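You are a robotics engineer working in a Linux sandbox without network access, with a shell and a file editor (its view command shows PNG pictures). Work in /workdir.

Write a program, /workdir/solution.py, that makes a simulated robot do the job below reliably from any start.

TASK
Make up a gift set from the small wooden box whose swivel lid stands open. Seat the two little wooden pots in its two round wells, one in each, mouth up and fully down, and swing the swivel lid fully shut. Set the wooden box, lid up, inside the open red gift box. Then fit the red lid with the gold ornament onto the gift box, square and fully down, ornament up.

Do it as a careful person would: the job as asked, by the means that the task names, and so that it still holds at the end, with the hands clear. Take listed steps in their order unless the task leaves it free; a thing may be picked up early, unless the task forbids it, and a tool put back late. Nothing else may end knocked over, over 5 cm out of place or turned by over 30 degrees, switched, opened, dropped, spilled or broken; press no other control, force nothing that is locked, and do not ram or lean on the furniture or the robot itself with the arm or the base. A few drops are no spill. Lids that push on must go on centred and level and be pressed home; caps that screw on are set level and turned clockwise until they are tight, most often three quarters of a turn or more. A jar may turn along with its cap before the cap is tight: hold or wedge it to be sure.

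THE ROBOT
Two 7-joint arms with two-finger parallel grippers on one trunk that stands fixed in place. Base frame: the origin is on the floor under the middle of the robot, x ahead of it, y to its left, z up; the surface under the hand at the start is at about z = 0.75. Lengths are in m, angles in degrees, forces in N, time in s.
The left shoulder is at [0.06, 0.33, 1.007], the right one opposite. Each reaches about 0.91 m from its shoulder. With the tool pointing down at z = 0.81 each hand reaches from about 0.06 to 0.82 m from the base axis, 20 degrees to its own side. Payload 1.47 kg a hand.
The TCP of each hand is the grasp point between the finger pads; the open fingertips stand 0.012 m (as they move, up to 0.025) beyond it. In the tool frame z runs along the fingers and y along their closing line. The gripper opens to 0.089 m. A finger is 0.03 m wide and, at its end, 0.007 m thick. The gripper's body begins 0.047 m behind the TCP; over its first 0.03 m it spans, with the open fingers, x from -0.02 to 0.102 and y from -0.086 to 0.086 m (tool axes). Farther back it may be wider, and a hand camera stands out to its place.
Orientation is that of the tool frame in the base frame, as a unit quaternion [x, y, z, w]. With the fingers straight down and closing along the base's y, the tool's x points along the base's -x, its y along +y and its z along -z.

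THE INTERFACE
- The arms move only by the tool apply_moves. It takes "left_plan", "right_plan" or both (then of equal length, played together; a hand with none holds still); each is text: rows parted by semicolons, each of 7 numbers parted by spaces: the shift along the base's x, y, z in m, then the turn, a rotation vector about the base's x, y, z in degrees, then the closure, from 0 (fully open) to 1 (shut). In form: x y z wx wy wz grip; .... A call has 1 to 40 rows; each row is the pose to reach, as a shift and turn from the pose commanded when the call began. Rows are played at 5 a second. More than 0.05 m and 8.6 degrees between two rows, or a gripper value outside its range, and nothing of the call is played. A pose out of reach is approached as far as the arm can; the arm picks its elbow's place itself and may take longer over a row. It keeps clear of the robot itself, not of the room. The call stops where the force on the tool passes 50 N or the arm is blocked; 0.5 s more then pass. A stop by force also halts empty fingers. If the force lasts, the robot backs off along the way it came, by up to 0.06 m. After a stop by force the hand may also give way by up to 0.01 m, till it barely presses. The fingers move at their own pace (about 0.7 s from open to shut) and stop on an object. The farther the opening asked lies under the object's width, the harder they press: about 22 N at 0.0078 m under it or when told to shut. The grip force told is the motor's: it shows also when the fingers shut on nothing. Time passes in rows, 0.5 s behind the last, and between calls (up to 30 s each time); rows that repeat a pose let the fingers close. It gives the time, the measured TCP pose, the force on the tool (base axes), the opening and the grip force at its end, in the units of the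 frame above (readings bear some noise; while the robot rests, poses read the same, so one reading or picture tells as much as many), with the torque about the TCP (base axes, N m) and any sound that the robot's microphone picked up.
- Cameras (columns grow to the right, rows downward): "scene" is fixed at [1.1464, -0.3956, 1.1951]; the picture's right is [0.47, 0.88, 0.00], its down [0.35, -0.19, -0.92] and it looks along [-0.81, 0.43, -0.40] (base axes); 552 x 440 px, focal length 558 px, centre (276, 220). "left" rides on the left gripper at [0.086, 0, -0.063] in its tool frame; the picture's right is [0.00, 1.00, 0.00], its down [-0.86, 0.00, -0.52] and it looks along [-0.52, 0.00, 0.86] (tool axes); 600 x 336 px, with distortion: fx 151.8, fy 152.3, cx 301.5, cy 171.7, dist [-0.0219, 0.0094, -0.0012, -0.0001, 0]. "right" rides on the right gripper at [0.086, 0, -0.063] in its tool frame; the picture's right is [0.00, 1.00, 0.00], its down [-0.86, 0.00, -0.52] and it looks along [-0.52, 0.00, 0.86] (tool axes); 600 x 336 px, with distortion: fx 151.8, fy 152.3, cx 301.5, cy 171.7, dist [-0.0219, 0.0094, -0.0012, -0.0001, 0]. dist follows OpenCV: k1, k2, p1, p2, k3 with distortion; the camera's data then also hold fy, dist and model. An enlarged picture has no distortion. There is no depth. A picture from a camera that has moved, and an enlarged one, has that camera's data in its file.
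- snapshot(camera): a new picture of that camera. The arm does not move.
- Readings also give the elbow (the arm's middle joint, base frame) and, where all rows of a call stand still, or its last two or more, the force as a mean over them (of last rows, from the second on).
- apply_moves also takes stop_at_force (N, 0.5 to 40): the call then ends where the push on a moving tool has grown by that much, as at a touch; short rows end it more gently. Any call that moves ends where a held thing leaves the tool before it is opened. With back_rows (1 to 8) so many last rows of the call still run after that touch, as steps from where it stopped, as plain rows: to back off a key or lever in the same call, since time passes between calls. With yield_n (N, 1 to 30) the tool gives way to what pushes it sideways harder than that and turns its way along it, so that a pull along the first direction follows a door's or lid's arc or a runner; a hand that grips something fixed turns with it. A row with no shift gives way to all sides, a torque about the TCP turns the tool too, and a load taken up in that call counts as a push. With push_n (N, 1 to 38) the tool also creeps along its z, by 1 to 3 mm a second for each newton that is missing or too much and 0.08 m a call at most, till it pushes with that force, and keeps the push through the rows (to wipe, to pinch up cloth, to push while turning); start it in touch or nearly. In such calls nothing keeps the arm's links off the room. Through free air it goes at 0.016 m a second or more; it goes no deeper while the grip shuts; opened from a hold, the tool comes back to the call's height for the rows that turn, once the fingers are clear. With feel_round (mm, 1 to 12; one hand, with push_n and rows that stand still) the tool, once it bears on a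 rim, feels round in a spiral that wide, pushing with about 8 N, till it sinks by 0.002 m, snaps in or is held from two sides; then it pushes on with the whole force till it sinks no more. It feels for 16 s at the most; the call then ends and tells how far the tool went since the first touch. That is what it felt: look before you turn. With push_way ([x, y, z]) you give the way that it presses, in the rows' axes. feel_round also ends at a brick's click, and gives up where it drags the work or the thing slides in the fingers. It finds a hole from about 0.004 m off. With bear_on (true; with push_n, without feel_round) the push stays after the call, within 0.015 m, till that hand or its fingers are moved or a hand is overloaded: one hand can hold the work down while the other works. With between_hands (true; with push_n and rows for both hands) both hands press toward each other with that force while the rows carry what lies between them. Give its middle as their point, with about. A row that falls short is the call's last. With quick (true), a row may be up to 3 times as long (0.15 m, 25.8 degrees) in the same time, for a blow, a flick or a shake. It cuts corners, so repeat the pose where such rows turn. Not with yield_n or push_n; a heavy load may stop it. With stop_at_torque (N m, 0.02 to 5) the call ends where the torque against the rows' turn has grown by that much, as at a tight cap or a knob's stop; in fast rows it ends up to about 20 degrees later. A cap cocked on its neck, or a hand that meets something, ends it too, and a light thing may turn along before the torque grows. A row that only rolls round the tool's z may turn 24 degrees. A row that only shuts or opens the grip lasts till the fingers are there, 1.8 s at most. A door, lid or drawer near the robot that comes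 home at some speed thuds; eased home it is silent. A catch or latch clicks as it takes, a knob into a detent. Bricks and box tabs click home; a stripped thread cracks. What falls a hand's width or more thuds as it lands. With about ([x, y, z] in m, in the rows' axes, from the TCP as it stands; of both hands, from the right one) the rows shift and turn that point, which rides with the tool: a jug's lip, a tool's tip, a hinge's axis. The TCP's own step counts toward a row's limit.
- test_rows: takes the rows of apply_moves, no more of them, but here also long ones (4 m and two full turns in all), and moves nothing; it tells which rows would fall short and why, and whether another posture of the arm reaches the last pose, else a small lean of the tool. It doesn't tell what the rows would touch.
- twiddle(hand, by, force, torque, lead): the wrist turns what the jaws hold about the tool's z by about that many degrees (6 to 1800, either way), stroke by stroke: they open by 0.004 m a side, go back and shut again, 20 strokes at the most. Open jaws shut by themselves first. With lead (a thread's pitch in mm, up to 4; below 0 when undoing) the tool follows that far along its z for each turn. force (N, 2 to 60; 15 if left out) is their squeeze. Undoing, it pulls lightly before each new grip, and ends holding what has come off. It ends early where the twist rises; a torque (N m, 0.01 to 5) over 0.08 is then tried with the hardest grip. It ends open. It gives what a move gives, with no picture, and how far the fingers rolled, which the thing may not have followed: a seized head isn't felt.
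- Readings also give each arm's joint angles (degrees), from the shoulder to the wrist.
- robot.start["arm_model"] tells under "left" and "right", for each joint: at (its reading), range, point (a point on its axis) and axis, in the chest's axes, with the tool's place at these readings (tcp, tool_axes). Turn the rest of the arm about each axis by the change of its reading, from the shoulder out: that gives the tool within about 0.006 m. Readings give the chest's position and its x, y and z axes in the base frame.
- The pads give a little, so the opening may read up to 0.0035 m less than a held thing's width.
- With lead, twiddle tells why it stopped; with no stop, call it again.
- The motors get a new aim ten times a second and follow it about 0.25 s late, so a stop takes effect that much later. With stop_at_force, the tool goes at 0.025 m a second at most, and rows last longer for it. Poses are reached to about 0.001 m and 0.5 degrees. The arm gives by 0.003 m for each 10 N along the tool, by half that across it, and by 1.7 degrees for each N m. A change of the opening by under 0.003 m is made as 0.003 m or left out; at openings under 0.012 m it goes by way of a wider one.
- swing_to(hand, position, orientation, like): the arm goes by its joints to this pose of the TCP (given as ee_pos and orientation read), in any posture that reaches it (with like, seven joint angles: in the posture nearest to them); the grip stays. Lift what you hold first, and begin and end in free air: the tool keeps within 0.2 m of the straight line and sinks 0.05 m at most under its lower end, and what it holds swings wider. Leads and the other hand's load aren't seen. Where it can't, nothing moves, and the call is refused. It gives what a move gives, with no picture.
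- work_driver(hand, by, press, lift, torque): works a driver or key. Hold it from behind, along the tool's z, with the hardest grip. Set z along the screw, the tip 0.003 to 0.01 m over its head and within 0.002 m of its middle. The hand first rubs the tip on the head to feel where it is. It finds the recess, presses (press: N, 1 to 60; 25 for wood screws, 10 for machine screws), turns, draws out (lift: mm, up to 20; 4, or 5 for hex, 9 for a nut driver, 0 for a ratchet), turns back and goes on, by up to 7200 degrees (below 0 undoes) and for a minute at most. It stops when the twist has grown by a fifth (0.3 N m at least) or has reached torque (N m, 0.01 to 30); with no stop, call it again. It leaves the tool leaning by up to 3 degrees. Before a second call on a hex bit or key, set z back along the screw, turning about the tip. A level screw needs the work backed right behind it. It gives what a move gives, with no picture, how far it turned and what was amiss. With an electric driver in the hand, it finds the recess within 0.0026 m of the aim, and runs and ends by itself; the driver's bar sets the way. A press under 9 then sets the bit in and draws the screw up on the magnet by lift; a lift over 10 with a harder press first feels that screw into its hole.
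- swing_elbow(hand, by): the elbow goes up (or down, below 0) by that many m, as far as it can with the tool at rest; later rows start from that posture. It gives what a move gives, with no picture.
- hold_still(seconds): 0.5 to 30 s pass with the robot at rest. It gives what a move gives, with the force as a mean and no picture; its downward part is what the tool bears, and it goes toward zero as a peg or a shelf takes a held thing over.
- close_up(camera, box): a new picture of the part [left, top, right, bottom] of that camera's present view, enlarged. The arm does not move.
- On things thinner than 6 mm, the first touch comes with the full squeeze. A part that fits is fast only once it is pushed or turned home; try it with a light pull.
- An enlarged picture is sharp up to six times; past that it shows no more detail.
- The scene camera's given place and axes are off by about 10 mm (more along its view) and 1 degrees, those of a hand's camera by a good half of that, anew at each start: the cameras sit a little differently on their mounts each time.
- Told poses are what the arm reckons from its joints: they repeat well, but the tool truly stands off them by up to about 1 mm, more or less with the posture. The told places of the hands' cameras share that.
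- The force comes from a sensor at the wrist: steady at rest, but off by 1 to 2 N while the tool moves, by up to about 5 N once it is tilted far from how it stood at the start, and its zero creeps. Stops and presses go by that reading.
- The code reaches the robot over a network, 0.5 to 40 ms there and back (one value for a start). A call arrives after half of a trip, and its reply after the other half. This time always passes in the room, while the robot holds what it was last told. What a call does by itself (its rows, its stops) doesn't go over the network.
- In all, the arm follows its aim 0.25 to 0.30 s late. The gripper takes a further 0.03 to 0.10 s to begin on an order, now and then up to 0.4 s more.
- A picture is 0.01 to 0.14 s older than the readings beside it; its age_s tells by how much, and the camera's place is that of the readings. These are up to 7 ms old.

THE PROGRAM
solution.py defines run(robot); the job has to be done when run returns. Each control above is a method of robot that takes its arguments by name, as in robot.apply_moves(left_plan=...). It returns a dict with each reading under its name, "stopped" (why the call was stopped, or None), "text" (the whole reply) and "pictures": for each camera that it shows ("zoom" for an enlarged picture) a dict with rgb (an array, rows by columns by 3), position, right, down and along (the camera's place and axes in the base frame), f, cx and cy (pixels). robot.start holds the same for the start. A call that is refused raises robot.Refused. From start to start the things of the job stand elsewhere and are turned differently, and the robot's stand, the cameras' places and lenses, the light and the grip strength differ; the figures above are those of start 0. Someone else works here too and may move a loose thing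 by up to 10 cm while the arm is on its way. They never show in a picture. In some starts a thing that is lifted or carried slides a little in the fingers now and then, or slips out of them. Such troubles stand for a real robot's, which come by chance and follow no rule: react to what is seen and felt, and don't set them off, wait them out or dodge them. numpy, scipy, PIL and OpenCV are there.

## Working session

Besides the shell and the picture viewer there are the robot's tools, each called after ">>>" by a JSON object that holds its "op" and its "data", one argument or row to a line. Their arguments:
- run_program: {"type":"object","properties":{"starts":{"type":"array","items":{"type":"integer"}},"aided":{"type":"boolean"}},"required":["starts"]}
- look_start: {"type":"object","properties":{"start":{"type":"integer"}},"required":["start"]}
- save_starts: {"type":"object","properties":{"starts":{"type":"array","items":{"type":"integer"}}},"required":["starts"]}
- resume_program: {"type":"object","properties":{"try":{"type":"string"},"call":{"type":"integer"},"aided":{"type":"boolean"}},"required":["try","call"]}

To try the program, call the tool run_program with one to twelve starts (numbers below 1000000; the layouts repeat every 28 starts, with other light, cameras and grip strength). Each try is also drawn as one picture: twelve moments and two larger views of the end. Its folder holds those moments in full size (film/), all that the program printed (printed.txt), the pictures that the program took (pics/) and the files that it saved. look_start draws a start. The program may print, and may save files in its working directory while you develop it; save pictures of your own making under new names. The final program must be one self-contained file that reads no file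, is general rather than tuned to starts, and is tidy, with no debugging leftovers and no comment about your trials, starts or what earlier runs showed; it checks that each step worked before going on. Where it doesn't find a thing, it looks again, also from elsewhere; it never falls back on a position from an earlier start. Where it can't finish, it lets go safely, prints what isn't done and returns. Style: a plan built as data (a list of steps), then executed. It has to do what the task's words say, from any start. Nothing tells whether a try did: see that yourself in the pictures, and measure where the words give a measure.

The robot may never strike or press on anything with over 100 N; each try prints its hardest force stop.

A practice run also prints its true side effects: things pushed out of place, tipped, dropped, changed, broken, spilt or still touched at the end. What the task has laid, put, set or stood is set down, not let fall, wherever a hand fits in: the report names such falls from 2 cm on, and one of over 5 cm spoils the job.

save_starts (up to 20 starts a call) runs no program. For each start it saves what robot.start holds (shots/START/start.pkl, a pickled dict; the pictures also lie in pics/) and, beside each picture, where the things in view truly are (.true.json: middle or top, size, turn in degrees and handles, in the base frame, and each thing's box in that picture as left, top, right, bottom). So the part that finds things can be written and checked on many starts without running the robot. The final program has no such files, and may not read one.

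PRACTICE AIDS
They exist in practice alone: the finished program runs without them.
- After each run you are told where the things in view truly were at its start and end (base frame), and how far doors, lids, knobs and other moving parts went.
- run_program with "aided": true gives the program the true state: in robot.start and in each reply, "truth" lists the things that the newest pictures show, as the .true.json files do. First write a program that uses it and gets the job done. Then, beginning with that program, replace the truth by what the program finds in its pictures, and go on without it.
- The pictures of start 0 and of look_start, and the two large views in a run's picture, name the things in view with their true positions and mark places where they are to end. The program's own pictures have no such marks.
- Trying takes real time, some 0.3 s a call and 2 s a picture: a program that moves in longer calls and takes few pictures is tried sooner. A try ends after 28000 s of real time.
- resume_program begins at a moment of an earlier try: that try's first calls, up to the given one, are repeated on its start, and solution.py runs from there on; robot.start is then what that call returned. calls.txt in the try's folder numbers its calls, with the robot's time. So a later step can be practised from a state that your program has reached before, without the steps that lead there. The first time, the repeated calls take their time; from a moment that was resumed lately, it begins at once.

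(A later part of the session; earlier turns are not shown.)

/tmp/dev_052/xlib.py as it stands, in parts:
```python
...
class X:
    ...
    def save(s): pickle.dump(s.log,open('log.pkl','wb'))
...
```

View /workdir/dev/m134.png

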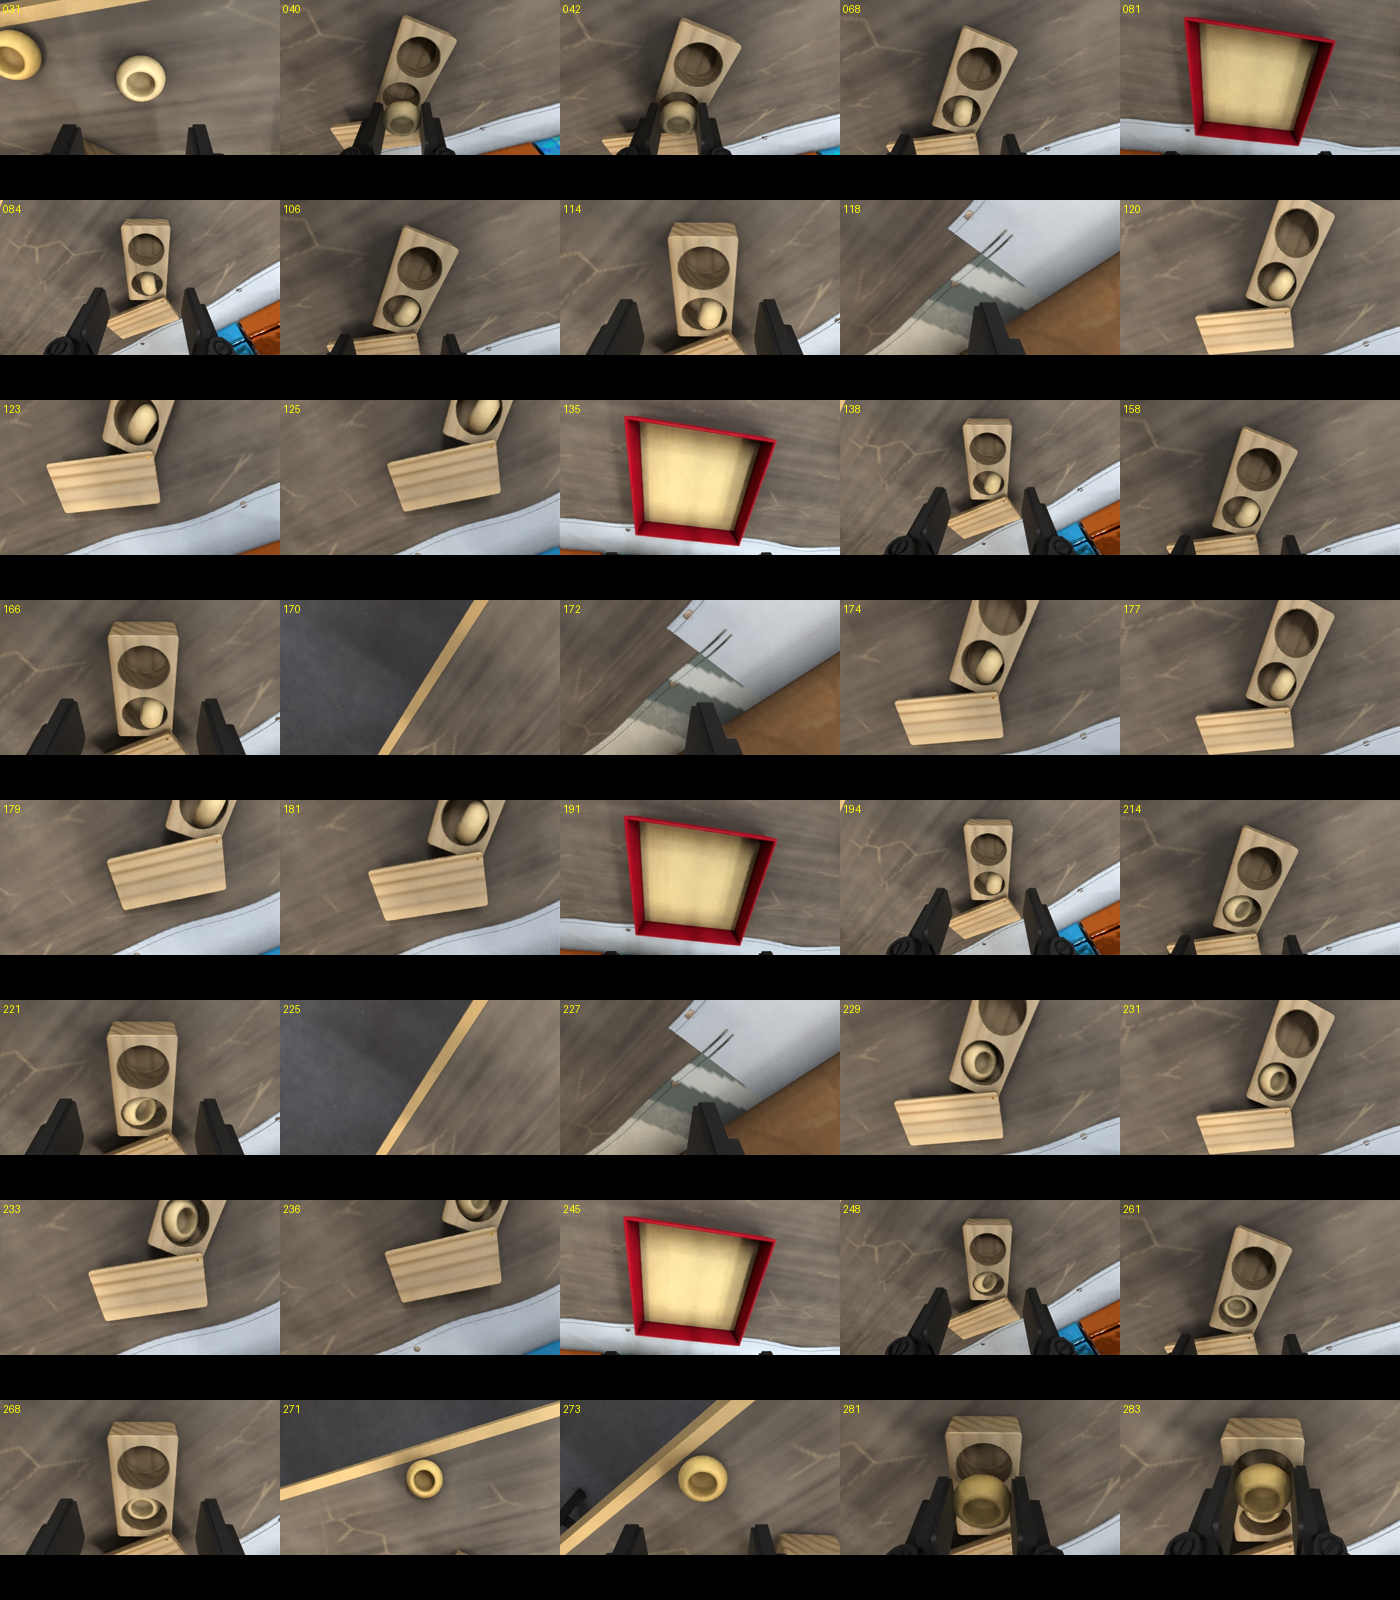

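View /workdir/dev/m133.png

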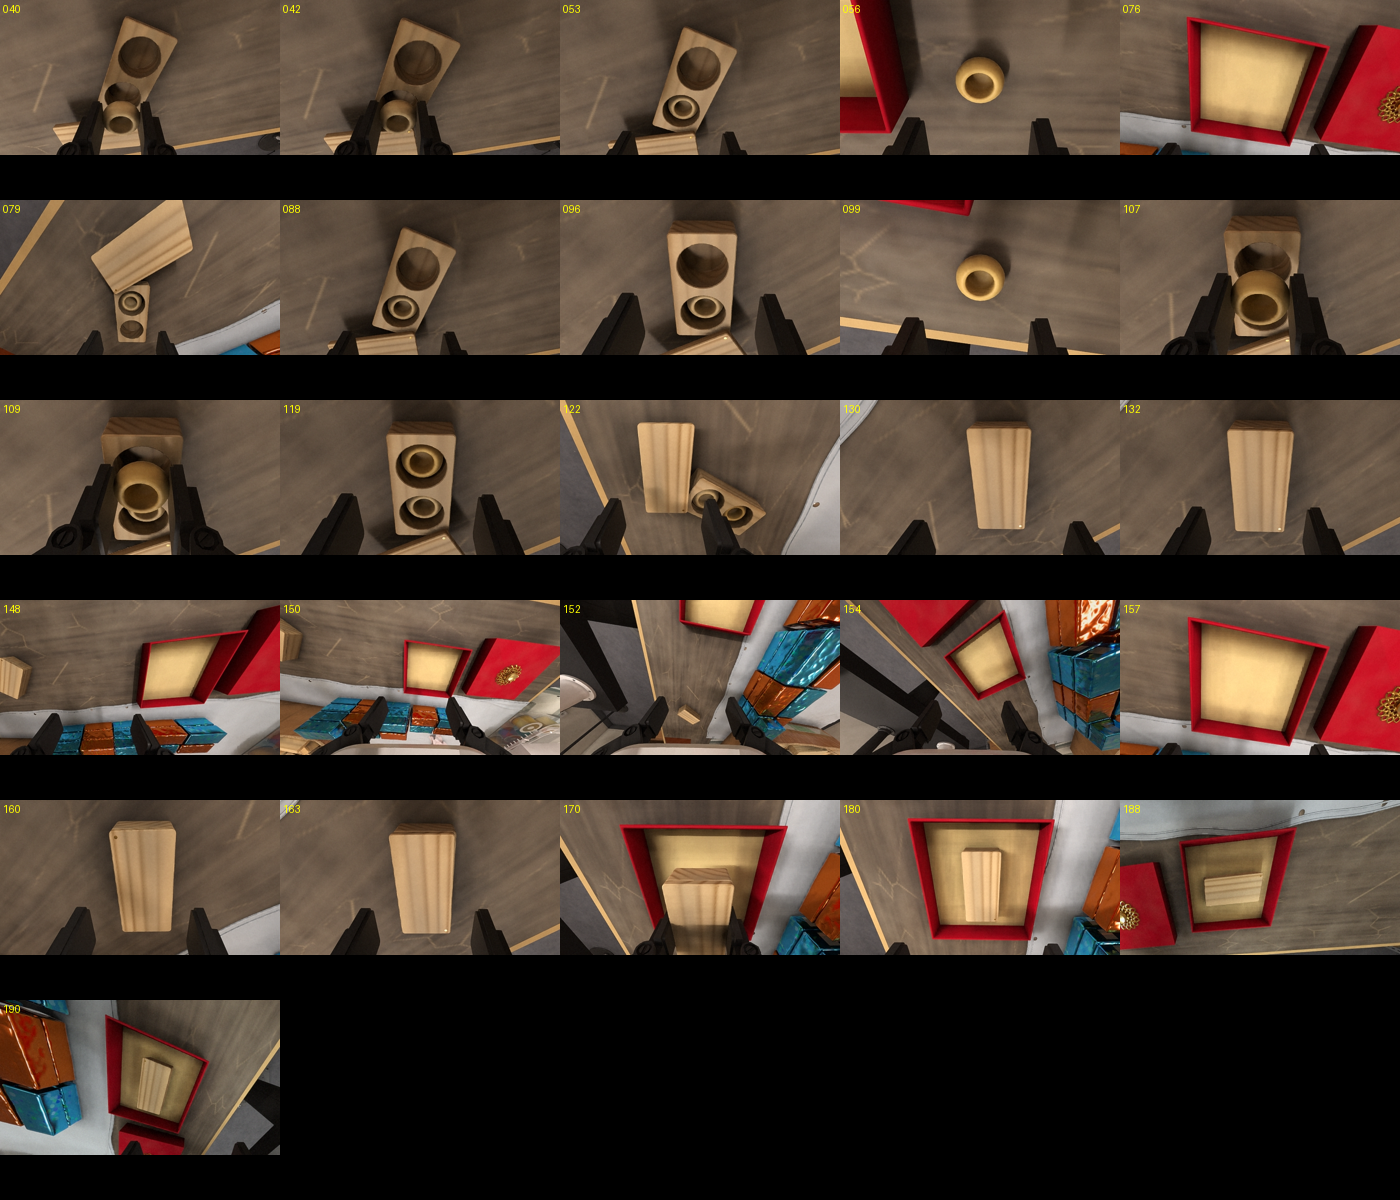

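```bash
cd /workdir; python3 - <<'E'
from PIL import Image,ImageDraw
fs=['runs/062_start134/pics/031_zoom.png','runs/062_start134/pics/040_zoom.png','runs/062_start134/pics/042_zoom.png','runs/062_start133/pics/042_zoom.png','runs/062_start134/pics/268_zoom.png','runs/062_start134/pics/292_zoom.png']
W,H=700,390
im=Image.new('RGB',(W*2,H*3))
for i,f in enumerate(fs):
    p=Image.open(f).convert('RGB'); print(p.size); p.thumbnail((W,H)); im.paste(p,(W*(i%2),H*(i//2))); ImageDraw.Draw(im).text((W*(i%2)+3,H*(i//2)+3),f[14:17]+' '+f[-12:-9],fill='yellow')
im.save('dev/m.png')
E
wc -l solution.py; grep -n "^def \|^class \|    def " solution.py | sed -n 1,200p; sed -n 28,58p runs/062_start134/calls.txt
```

```text
(600, 332)
(600, 332)
(600, 332)
(600, 332)
(600, 332)
(600, 332)
2027 solution.py
39:class Trouble(Exception):
43:class NoWay(Trouble):
48:def wrap(angle, period=360.0):
52:def heading(angle):
56:def about_z(angle):
61:def turn(vector):
65:def turn_vector(matrix):
69:def yaw_of(axes):
74:def downward(yaw, lean=0.0, roll=0.0):
82:def unit(vectors):
86:def distance(a, b):
90:def above(place, height):
94:def circle(count):
99:def fingertip(width):
104:class Block(namedtuple("Block", "centre axes half")):
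107:    def local(self, points):
110:    def world(self, points):
113:    def grown(self, by):
116:    def gap(self, points):
121:    def hides(self, eye, points):
128:    def skin(self, pitch):
135:def hand_blocks(position, axes, width):
149:def hand_skin(width):
155:def skin(blocks, pitch=0.012):
159:def clearance(points, blocks):
164:class View:
167:    def __init__(self, picture, mount, screens=()):
172:    def pose(self, mount):
176:    def project(self, points, mount=None):
190:    def scale(self, points):
194:    def shows(self, points, screens=()):
201:    def sample(self, pixels):
207:    def colours(self, points, screens=()):
212:def is_red(rgb):
216:def is_blue(rgb):
233:def joined(*outlines):
237:def screened(outline, block, eye):
241:def _cube_edges():
254:def block_outline(block, eye, screen=None):
266:def top_outline(block):
272:def hole_outline(centre, radius, count, axes=np.eye(3)):
277:def top_edges(size):
283:class Pot:
288:    def standing(place, foot, yaw=0.0, tilt=0.0):
293:    def foot(pose):
297:    def flipped(pose):
301:    def axes(pose):
305:    def blocks(pose):
310:    def outline(pose, eye):
320:class Mouth(Pot):
325:    def outline(pose, eye):
331:class WholePot(Pot):
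336:    def outline(pose, eye):
340:class Case:
345:    def pin(pose):
349:    def under_lid(place, foot, yaw, angle):
355:    def well(pose, index):
359:    def wells(pose):
363:    def blocks(pose):
370:    def outline(pose, eye):
377:class BoxedCase(Case):
382:    def outline(pose, eye):
388:class Gift:
393:    def blocks(cls, pose):
398:    def outline(cls, pose, eye):
408:class Cover(Gift):
413:    def outline(cls, pose, eye):
417:class LeaningCase(Cover):
424:    def outline(cls, pose, eye):
439:def match_edges(view, shape, pose, reach, screens):
469:def fit(views, shape, pose, free, reach=0.004, screens=(), pinned=(0, 0, 0), calibrate=False):
480:    def misses(state):
515:def around(place, radius):
519:def plan_view(view, area, height, pitch, frame=BASE_FRAME):
526:def sweep(view, area, height, tones, edges, yaws, count, pitch=0.002, frame=BASE_FRAME):
550:def glance(view, shape, pose):
559:def merit(found):
563:def red_share(view, points, screens=()):
568:def looks_wooden(view, points, screens=()):
576:def fit_red(view, shape, guess, reaches, screens=(), quarters=(0, 90), pinned=(0, 0, 0), least=24):
584:def has_right_top(view, shape, pose, screens):
594:def search_red(view, shape, area, screens=(), lifts=(0.0,)):
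604:def case_shape(foot):
608:def shut_or_ajar(view, found, screens, free):
625:def fit_case(view, guess, reach, screens=(), free=(0, 1, 3, 4)):
639:def search_case(view, area, screens=(), foot=TABLE):
658:def search_leaning_case(views, walls):
660:    def rests_on_rim(pose):
678:def shows_mouth(view, pot, screens=()):
691:def fit_pot(view, place, foot, reach, screens=(), doubt=0.0):
707:def search_pots(view, area, screens=(), foot=TABLE, doubt=0.0):
718:def is_seated(view, case, index):
731:def table_limits(views):
749:class Arm:
752:    def __init__(self, robot, name):
760:    def read(self, reply):
767:    def yaw(self):
770:    def bearing(self, place):
774:    def wrist(self, place, yaw):
778:    def spare_reach(self, place):
783:    def within_reach(self, place, spare=0.0):
788:    def reaches(self, place, yaw, lean=0.0, roll=0.0):
793:    def play(self, poses, **options):
816:    def check_load(self, settle):
823:    def line(self, position, axes, step):
830:    def follow(self, poses):
834:    def move(self, position, axes=None, step=0.02):
837:    def feel(self, position, axes=None, step=0.004, force=4):
841:    def gauge(self, surface):
849:    def rise(self, height):
853:    def set_opening(self, opening):
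858:    def pinch(self, name, width):
864:    def pick_up(self, name, width, blocks):
871:    def hold(self, name, width, blocks):
877:    def holds(self, name):
880:    def held(self):
884:    def carry_height(self):
889:    def pose_for(self, block):
894:    def release(self, by=0.010):
899:    def swing(self, place, wrist):
913:    def park(self):
918:    def view(self, picture):
923:    def snapshot(self):
926:    def close_up(self, blocks, margin):
946:class Bench:
949:    def __init__(self, robot):
957:    def take_arm(self, name, swapped=False):
963:    def has_pot(self, index):
966:    def lacks_pot(self):
969:    def is_shut(self):
972:    def is_packed(self):
975:    def is_covered(self):
979:    def gift_walls(self):
987:    def obstacles(self, *without):
997:    def screens(self, arm, *without):
1000:    def in_gift(self, place):
1003:    def travel(self, arm, position, yaw, opening=None):
1015:        def pose(t):
1019:        def extent(place, axes):
1030:    def lookouts(self, arm):
1040:    def overviews(self, arm):
1050:    def look_at_case(self, arm, view=None, free=(0, 1, 3, 4)):
1058:    def look_at_gift(self, arm, view=None):
1061:    def look_at_cover(self, arm):
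1064:    def look_at_red(self, arm, shape, pose, view=None):
1075:    def look_at_pot(self, arm):
1084:def pose_found(shape, found):
1090:def best_of(views, search):
1099:class Station(namedtuple("Station", "place yaw lean roll", defaults=(0.0, 0.0))):
1103:    def axes(self):
1107:    def of(cls, position, axes):
1116:def best_way(arm, options, opening, obstacles, near_wrist=None):
1135:def way_over(bench, arm, pose):
1143:def pot_width(pot):
1148:def way_to_pot(arm, pot, obstacles, near_wrist=None):
1159:def way_to_topple(arm, pot, obstacles):
1167:def corner_grip(place, yaw, lean, width=2 * POT_RADIUS):
1173:def way_to_upend(arm, pot, obstacles):
1186:def way_to_well(arm, case, index, obstacles):
1195:def way_to_case(arm, case, obstacles, near_wrist=None):
1204:def way_to_leaning_case(arm, body, opening, obstacles):
1217:def way_to_shut(arm, case, obstacles):
1230:def way_to_stand(arm, block, obstacles):
1236:def entry_side(bench, arm):
1243:def way_into_gift(bench, arm):
1256:def covering_yaw(arm, gift):
1261:def way_to_cover(bench, arm):
1274:def is_workable(bench, arm, case, margin=0.0):
1279:    def ways():
1294:def free_places(bench, shape, pose, twists=(0,)):
1309:def way_to_draw(bench, arm, shape, pose, width):
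1319:    def station(shift, yaw, lean):
1326:    def is_open(spot):
1346:def approach(bench, arm, plan, look, opening=None, height=CRUISE):
1348:    def hover(way):
1366:def descend(arm, station):
1373:def lean_in(bench, arm, station, opening):
1381:def straighten_up(arm):
1386:def take_along(bench, arm, way, name, width):
1400:def drag(bench, arm, way):
1412:def draw_out(bench, arm, shape):
1428:def reach_for(bench, arm, shape, *approach_with):
1438:def stand_load(arm, station):
1453:def put_aside(bench, arm, suits=lambda spot: True):
1477:def let_go(bench, arm):
1486:def hand_over(bench, arm):
1493:def calibrate(bench, arm):
1516:def survey_wooden_things(bench, arm):
1555:def find_leaning_case(bench, arm):
1566:def find_case(bench, arm, floors):
1575:def gather_pots(bench, arm, views, area, foot):
1577:    def is_new(pot):
1600:def survey_red_things(bench, arm):
1616:def pick_pot(bench, arm, near_wrist=None):
1617:    def plan():
1631:def turn_pot_over(bench, arm):
1633:    def toppled(pot):
1636:    def plan(pot):
1662:def topple(bench, arm, way):
1669:def sight_pot_and_well(bench, arm):
28 55.2 s apply_moves
29 56.0 s apply_moves
30 57.1 s apply_moves
31 58.5 s apply_moves
32 61.2 s apply_moves
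33 61.2 s close_up
34 62.7 s apply_moves
35 62.7 s close_up
36 64.2 s apply_moves
37 65.7 s apply_moves
38 66.6 s apply_moves
39 67.4 s apply_moves
40 68.5 s apply_moves
41 70.6 s apply_moves
42 76.0 s apply_moves
43 77.0 s apply_moves
44 78.5 s apply_moves
45 83.9 s apply_moves
46 84.6 s apply_moves
47 85.9 s apply_moves
48 91.3 s apply_moves
49 92.2 s apply_moves
50 93.6 s apply_moves
51 99.0 s apply_moves
52 99.7 s apply_moves
53 101.1 s apply_moves
54 102.1 s apply_moves
55 103.4 s apply_moves
56 103.4 s close_up
57 104.8 s apply_moves
58 107.0 s swing_to
```

View /workdir/dev/m.png

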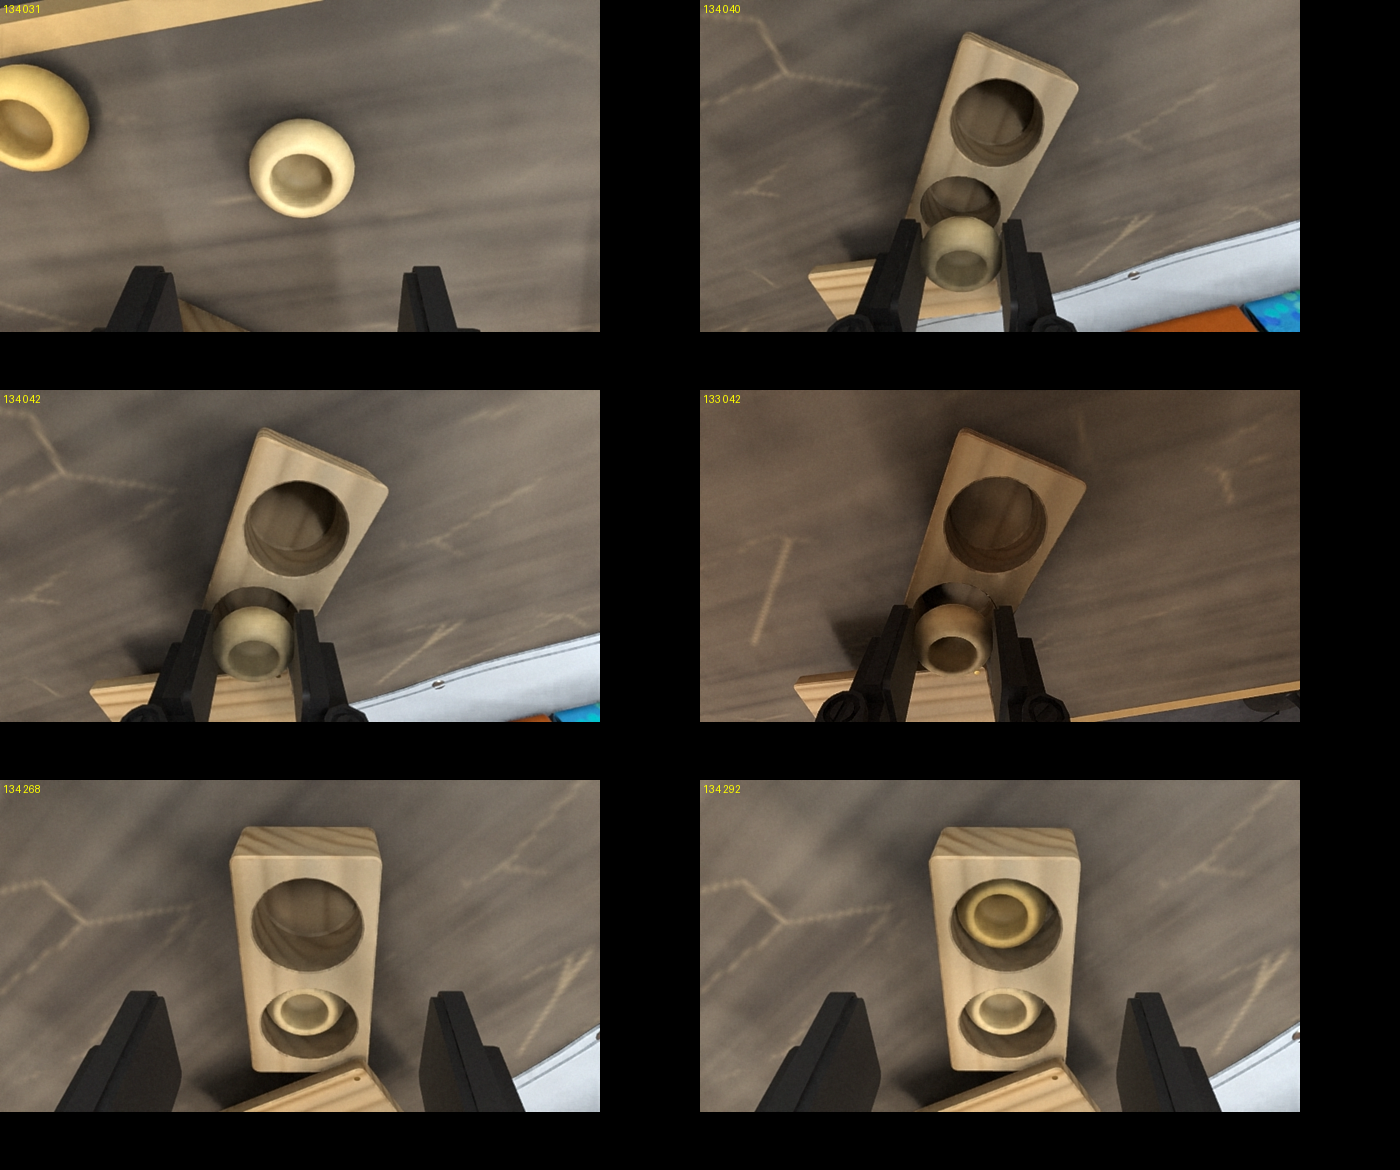

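```bash
cd /workdir; sed -n 1,38p solution.py; sed -n 793,898p solution.py; sed -n 1143,1158p solution.py; sed -n 1616,1630p solution.py; sed -n 1669,1790p solution.py
```

```text
"""Makes up a gift set: two pots into the wooden box, its swivel lid shut, the
wooden box into the red gift box, and the red lid on top.

The hand cameras are calibrated on the gift box, and each thing is located by
fitting its outline to the edges in a picture just before it is handled.
Lengths are in m, angles in degrees, forces in N.
"""
from collections import Counter, namedtuple
from contextlib import suppress
from functools import lru_cache, partial
from itertools import islice, product

import cv2
import numpy as np
from scipy.spatial.transform import Rotation

# ---------------------------------------------------------------- the things
TABLE = 0.75
STOCK_HEIGHT = 0.17                             # parcels and bins at the back of the table
POT_RADIUS, POT_HEIGHT, POT_BULGE, POT_MOUTH = 0.0166, 0.017, 0.0077, 0.0097
CASE = np.array([0.099, 0.048, 0.026])          # the wooden box without its lid
SWIVEL = np.array([0.099, 0.048, 0.0067])       # its swivel lid
PIN = np.array([-0.0450, -0.0193])              # the lid's pin, from the box's middle
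WELLS, WELL_RADIUS, WELL_FLOOR = (-0.0228, 0.0228), 0.019, 0.0025
GIFT = np.array([0.165, 0.157, 0.040])          # the red gift box
GIFT_WALL, GIFT_FLOOR = 0.003, 0.004
COVER = np.array([0.173, 0.165, 0.0383])        # the red lid
COVER_SHEET = 0.004
KNOB_WIDTH, KNOB_RISE = 0.024, 0.010            # the ornament's knob where it is widest

# ----------------------------------------------------------------- the robot
OPENING = 0.0888
SHOULDER = {"left": np.array([0.06, 0.33, 1.007]), "right": np.array([0.06, -0.33, 1.007])}
SIDE = {"left": 1, "right": -1}
ARM_LENGTH, WRIST_BACK, WRIST_UP = 0.645, 0.076, 0.247
UP = np.array([0.0, 0.0, 1.0])


    def play(self, poses, **options):
        """Plays tool poses as rows; tells whether they all ran without a stop."""
        pressed, self.pressing, self.parked = self.pressing, "push_n" in options, False
        for first in range(0, len(poses), 24):
            part = poses[first:first + 24]
            rows = [[*(position - self.aim), *turn_vector(axes @ self.aim_axes.T),
                     1 - self.opening / OPENING] for position, axes in part]
            plan = "; ".join(" ".join(f"{value:.5f}" for value in row) for row in rows)
            reply = self.robot.apply_moves(**{self.name + "_plan": plan}, **options)
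            self.read(reply)
            # The arm scatters round its commanded pose, which is tracked by averaging.
            miss, twist = self.position - part[-1][0], turn_vector(self.axes @ part[-1][1].T)
            short = np.linalg.norm(miss) > 0.008 or np.linalg.norm(twist) > 3
            gain = 1.0 if short or reply["stopped"] or np.linalg.norm(miss) > 0.0013 else 0.3
            self.aim, self.aim_axes = part[-1][0] + gain * miss, turn(gain * twist) @ part[-1][1]
            self.check_load(settle=bool(reply["stopped"]))
            if reply["stopped"]:
                return False
            if short and not (pressed or self.pressing):
                raise Trouble(f"the {self.name} hand fell short of its aim")
            self.pressing = self.pressing or (bool(options) and np.linalg.norm(miss) > 0.003)
        return True

    def check_load(self, settle):
        if self.load and settle:
            self.read(self.robot.hold_still(seconds=0.5))
        if self.load and self.width < self.load.width - 0.005:
            name, self.load = self.load.name, None
            raise Trouble(f"the {name} slipped out of the fingers")

    def line(self, position, axes, step):
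        shift = position - self.aim
        twist = np.zeros(3) if axes is None else turn_vector(axes @ self.aim_axes.T)
        count = int(max(np.linalg.norm(shift) / step, np.linalg.norm(twist) / 6)) + 1
        return [(self.aim + t * shift, turn(t * twist) @ self.aim_axes)
                for t in np.arange(1, count + 1) / count]

    def follow(self, poses):
        if not self.play(poses):
            raise Trouble(f"the {self.name} hand was stopped on its way")

    def move(self, position, axes=None, step=0.02):
        self.follow(self.line(position, axes, step))

    def feel(self, position, axes=None, step=0.004, force=4):
        """Moves gently towards a pose; tells whether a touch ended the move."""
        return not self.play(self.line(position, axes, step), stop_at_force=force)

    def gauge(self, surface):
        """Finds how far the hand droops under its told pose, by touching a surface just below."""
        place, contact = self.aim, surface + fingertip(self.width)
        if self.feel(above(place, contact - 0.006), step=0.002, force=3):
            error = self.position[2] - contact
            self.droop, self.aim = self.droop + error, self.aim - UP * error
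        self.move(place)

    def rise(self, height):
        if self.aim[2] < height - 0.003:
            self.move(self.within_reach(above(self.aim, height)), step=0.012 if self.load else 0.02)

    def set_opening(self, opening):
        if opening != self.opening:
            self.opening = opening
            self.play([(self.aim, self.aim_axes)] * 2)

    def pinch(self, name, width):
        self.set_opening(width - 0.010)
        if abs(self.width - width) > 0.003:
            self.set_opening(min(max(self.width, width) + 0.010, OPENING))
            raise Trouble(f"the fingers did not close on the {name}")

    def pick_up(self, name, width, blocks):
        self.pinch(name, width)
        self.hold(name, width, blocks)
        self.taken_from = blocks[0].centre
        height = max(self.carry_height(), self.aim[2] + 0.008)
        self.move(self.within_reach(above(self.aim, height)), downward(self.yaw), step=0.012)

    def hold(self, name, width, blocks):
        """Notes how a thing sits in the hand."""
        self.load = Load(name, width, [
            Block((b.centre - self.position) @ self.axes, self.axes.T @ b.axes, b.half)
            for b in blocks])

    def holds(self, name):
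        return bool(self.load) and self.load.name == name

    def held(self):
        return [Block(self.position + self.axes @ b.centre, self.axes @ b.axes, b.half)
                for b in (self.load.blocks if self.load else [])]

    def carry_height(self):
        """The TCP's height at which the load clears the things, even if it sags in the fingers."""
        sag = 0.007 if self.holds(NAMES[Pot]) else 0.024
        return TABLE + GIFT[2] + sag + skin(self.load.blocks, 1.0)[:, 2].max()

    def pose_for(self, block):
        """The tool pose that brings the first cuboid of the load onto this one."""
        axes = block.axes @ self.load.blocks[0].axes.T
        return block.centre - axes @ self.load.blocks[0].centre, axes

    def release(self, by=0.010):
        width, self.load = self.width, None
        self.set_opening(width + 0.0015)
        self.set_opening(width + by)

def pot_width(pot):
    """A pot is gripped across its belly, or by its flat faces if it stands on edge."""
    return POT_HEIGHT if pot[4] == 90 else 2 * POT_RADIUS


def way_to_pot(arm, pot, obstacles, near_wrist=None):
    """A grip just under a pot's middle, from where it can be lifted straight up."""
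    if clearance(skin(Pot.blocks(pot)) + UP * 0.02, obstacles) < LEAST_ROOM:
        return None
    place = pot[:3] + UP * (fingertip(pot_width(pot)) - 0.0045)
    yaws = pot[3] + np.array([90, 270]) if pot[4] == 90 else range(0, 360, 10)
    options = [([Station(place + about_z(yaw) @ (aside, 0, 0), yaw)], 400 * abs(aside))
               for yaw, aside in product(yaws, (0, -0.005, 0.005))]
    return best_way(arm, options, pot_width(pot) + GAPE, obstacles, near_wrist)


def pick_pot(bench, arm, near_wrist=None):
    def plan():
        return way_to_pot(arm, bench.pots[0], bench.obstacles(bench.pots[0]), near_wrist)

    tilt = bench.pots[0][4]
    way = reach_for(bench, arm, Pot, plan, bench.look_at_pot, pot_width(bench.pots[0]) + GAPE)
    if bench.pots[0][4] != tilt:
        return
    descend(arm, way[0])
    pot = bench.pots.pop(0)
    if Pot.foot(pot) < TABLE + 0.001:
        arm.gauge(TABLE)
    arm.pick_up(NAMES[Pot], pot_width(pot), Pot.blocks(pot))


def sight_pot_and_well(bench, arm):
    """Measures, in one picture, the wooden box and how the pot sits in the fingers."""
    view = arm.close_up(Case.blocks(bench.case)[:1] + arm.held(), 0.008)
    guesses = [np.array([*(arm.held()[0].centre + arm.axes @ (x, 0, z)), 0, 0])
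               for x, z in product((0, -0.005, 0.005), (0, 0.004))]
    pot = max((fit([view], WholePot, guess, [0, 1, 2], 0.003) for guess in guesses), key=merit)
    if pot.share < 0.55:
        raise Trouble("the pot does not sit level between the fingers")
    arm.hold(NAMES[Pot], 2 * POT_RADIUS, Pot.blocks(pot.pose))
    case = fit([view], Case, bench.case, [0, 1, 3], 0.005, bench.screens(arm, bench.case))
    if case.share > 0.5 and case.count > 40 and distance(case.pose, bench.case) < 0.006:
        bench.case = case.pose
    else:
        arm.rise(arm.carry_height())
        bench.look_at_case(arm)


def seat_pot(bench, arm, index):
    def plan():
        return way_to_well(arm, bench.case, index, bench.obstacles(bench.case))

    def over_well(gap):
        return above(Case.well(bench.case, index) - station.axes @ arm.load.blocks[0].centre,
                     station.place[2] + gap)

    if not bench.pots:
        raise Trouble("no loose pot is known")
    make_room(bench, arm)
    bench.pots.sort(key=lambda pot: not way_to_pot(arm, pot, bench.obstacles(pot)))
    way = plan()
    for _ in range(8):
        if bench.pots[0][4]:
            turn_pot_over(bench, arm)
        else:
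            pick_pot(bench, arm, arm.wrist(way[0].place, way[0].yaw) if way else None)
        if arm.load:
            break
    else:
        raise Trouble("a pot cannot be stood mouth up")
    station = approach(bench, arm, plan, partial(sight_pot_and_well, bench))[0]
    for _ in range(3):
        if arm.feel(over_well(0.008), station.axes):
            raise Trouble("the pot met something above its well")
        sight_pot_and_well(bench, arm)
        if distance(over_well(0), arm.aim) > 0.012:
            raise Trouble("the wooden box has been moved")
        if distance(over_well(0), arm.aim) < 0.002:
            break
    arm.feel(over_well(0), station.axes, step=0.002, force=3)
    if arm.position[2] > over_well(0.003)[2]:
        raise Trouble("the pot does not enter its well")
    arm.release(0.007)
    press_into_well(bench, arm, index)
    if index not in bench.seated:
        raise Trouble("the pot does not stand mouth up on the floor of its well")


def press_into_well(bench, arm, index):
    """Levels a pot in a well with the shut fingertips and checks it; tells if one is there."""
    well = Case.well(bench.case, index) + UP * fingertip(0)
    seated = well[2] - CASE[2] + WELL_FLOOR + POT_HEIGHT
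    arm.rise(well[2] + 0.016)
    arm.opening = 0.0
    arm.move(above(well, arm.aim[2]))
    axes = arm.aim_axes
    for twist in (25, -25, 25, -25, 0):
        arm.feel(above(well, seated - 0.006), axes, step=0.002, force=5)
        if arm.position[2] < seated + 0.001 or not twist:
            break
        angles = twist * np.sin(np.linspace(0, 2 * np.pi, 24))
        arm.play([(arm.aim, about_z(angle) @ axes) for angle in angles], push_n=4)
        arm.move(above(well, arm.position[2] + 0.005), axes)
    filled, down = arm.position[2] > seated - 0.004, arm.position[2] < seated + 0.0025
    bench.seated.discard(index)
    for height in (CRUISE, HIGH):
        arm.rise(height)
        arm.set_opening(CASE[1] + GAPE)
        view = arm.close_up(Case.blocks(bench.case)[:1], 0.012)
        bench.look_at_case(arm, view, free=(0, 1, 3))
        if not (filled and down):
            break
        if is_seated(view, bench.case, index):
            bench.seated.add(index)
            break
    return filled


def study_case(bench, arm):
    approach(bench, arm, lambda: way_over(bench, arm, bench.case), bench.look_at_case,
             CASE[1] + GAPE)


def inspect_case(bench, arm):
    """Looks at the wooden box from nearby and, if it is open, counts the wells that hold a pot."""
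    study_case(bench, arm)
    filled = 0
    for index in (0, 1):
        way = way_to_well(arm, bench.case, index, bench.obstacles(bench.case))
        if way and bench.case[4] > 80:
            bench.travel(arm, above(way[0].place, CRUISE), way[0].yaw)
            filled += press_into_well(bench, arm, index)
    return filled


# ------------------------------------------------------------ the wooden box
def pick_case(bench, arm, near_wrist):
    def look(arm):
        was_shut = bench.is_shut()
        bench.look_at_case(arm)
        if was_shut and not bench.is_shut():
            raise Trouble("the swivel lid stands ajar")

    way = reach_for(bench, arm, Case,
                    lambda: way_to_case(arm, bench.case, bench.obstacles(bench.case), near_wrist),
                    look, CASE[1] + GAPE)
    descend(arm, way[0])
    arm.pick_up(NAMES[Case], CASE[1], Case.blocks(bench.case))


def pick_leaning_case(bench, arm):
    whole = LeaningCase.blocks(bench.leaning_case)[0]
    body = Block(whole.world(-UP * SWIVEL[2] / 2), whole.axes, CASE / 2)
```

```bash
cd /workdir; sed -n 1955,2027p solution.py; cat dev/build.sh; ls dev
```

```text
# ------------------------------------------------------------------ the plan
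# survey finds the things that the action needs; done tells whether the step holds.
Step = namedtuple("Step", "title hand survey action done")
ATTEMPTS = 7
PLAN = [
    Step("seat a pot in the well by the pin", "right", survey_wooden_things,
         partial(seat_pot, index=0), partial(Bench.has_pot, index=0)),
    Step("seat a pot in the other well", "right", survey_wooden_things,
         partial(seat_pot, index=1), partial(Bench.has_pot, index=1)),
    Step("swing the swivel lid shut", "right", survey_wooden_things, shut_case, Bench.is_shut),
    Step("set the wooden box in the gift box", "right", survey_wooden_things,
         pack_case, Bench.is_packed),
    Step("fit the red lid on the gift box", "left", survey_red_things, fit_cover, Bench.is_covered),
]


def ready_arm(bench, name, swapped=False):
    arm = bench.take_arm(name, swapped)
    if not arm.calibrated:
        calibrate(bench, arm)
    return arm


def attempt(bench, title, action):
    """Does an action; returns the trouble that ended it, or None."""
    try:
        action()
    except (Trouble, bench.robot.Refused) as trouble:
        print(f"{title}: {trouble}")
        return trouble
    return None


def empty_hands(bench, for_other_hand):
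    means = [hand_over] * for_other_hand + [put_aside, let_go]
    for arm, action in product((bench.left, bench.right), means):
        if arm.load:
            attempt(bench, f"set down the {arm.load.name}", partial(action, bench, arm))


def execute(bench, plan):
    """Works at the first step that does not hold, until all do; returns the steps left undone."""
    attempts, surveyed, swapped = Counter(), None, False
    while True:
        first = next((i for i, step in enumerate(plan) if not step.done(bench)), None)
        if first is None and surveyed:
            return []
        step = plan[-1 if first is None else first]
        if attempts[step.title] >= ATTEMPTS:
            return plan[plan.index(step):]
        if surveyed is step.survey:
            trouble = attempt(bench, step.title,
                              lambda: step.action(bench, ready_arm(bench, step.hand, swapped)))
            attempts[step.title] += 1
            swapped = isinstance(trouble, NoWay) and not swapped
            empty_hands(bench, isinstance(trouble, NoWay))
            if not trouble:
                continue
        trouble = attempt(bench, step.title,
                          lambda: step.survey(bench, ready_arm(bench, step.hand)))
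        attempts[step.title] += 3 * bool(trouble)
        surveyed = None if trouble else step.survey


def run(robot):
    bench = Bench(robot)
    undone = execute(bench, PLAN)
    for arm in (bench.left, bench.right):
        attempt(bench, f"withdraw the {arm.name} hand", arm.park)
    print("Not done: " + "; ".join(step.title for step in undone) if undone
          else "The gift set is made up.")
#!/bin/bash
cd /workdir; cat dev/p[1-8]_*.py > dev/gift.py; cp dev/gift.py solution.py; [ "$1" = debug ] && cat dev/p9_debug.py >> solution.py; python3 -c "exec(open('solution.py').read())"; wc -l solution.py
L.py
build.sh
ed.py
endview.py
gift.py
harness.py
lean_eval.py
light.py
lint.py
m.png
m0.png
m133.png
m134.png
m18.png
m28.png
m41.png
mock.py
mont.py
mounts.pkl
mv.py
old_p6.txt
p1_head.py
p2_vision.py
p3_search.py
p4_arm.py
p5_bench.py
p6_task.py
p7_plan.py
p9_debug.py
plan_cover.py
seat_data.py
seat_eval.py
sheet.py
sm.sh
summ.py
t1.py
t10.py
t11.py
t12.py
t13.py
t14.py
t15.py
t2.py
t3.py
t4.py
t5.py
t6.py
t7.py
t8.py
t9.py
tr.sh
x_drop.py
x_drop2.py
x_drop3.py
x_far.py
xlib.py
zoff.py
```

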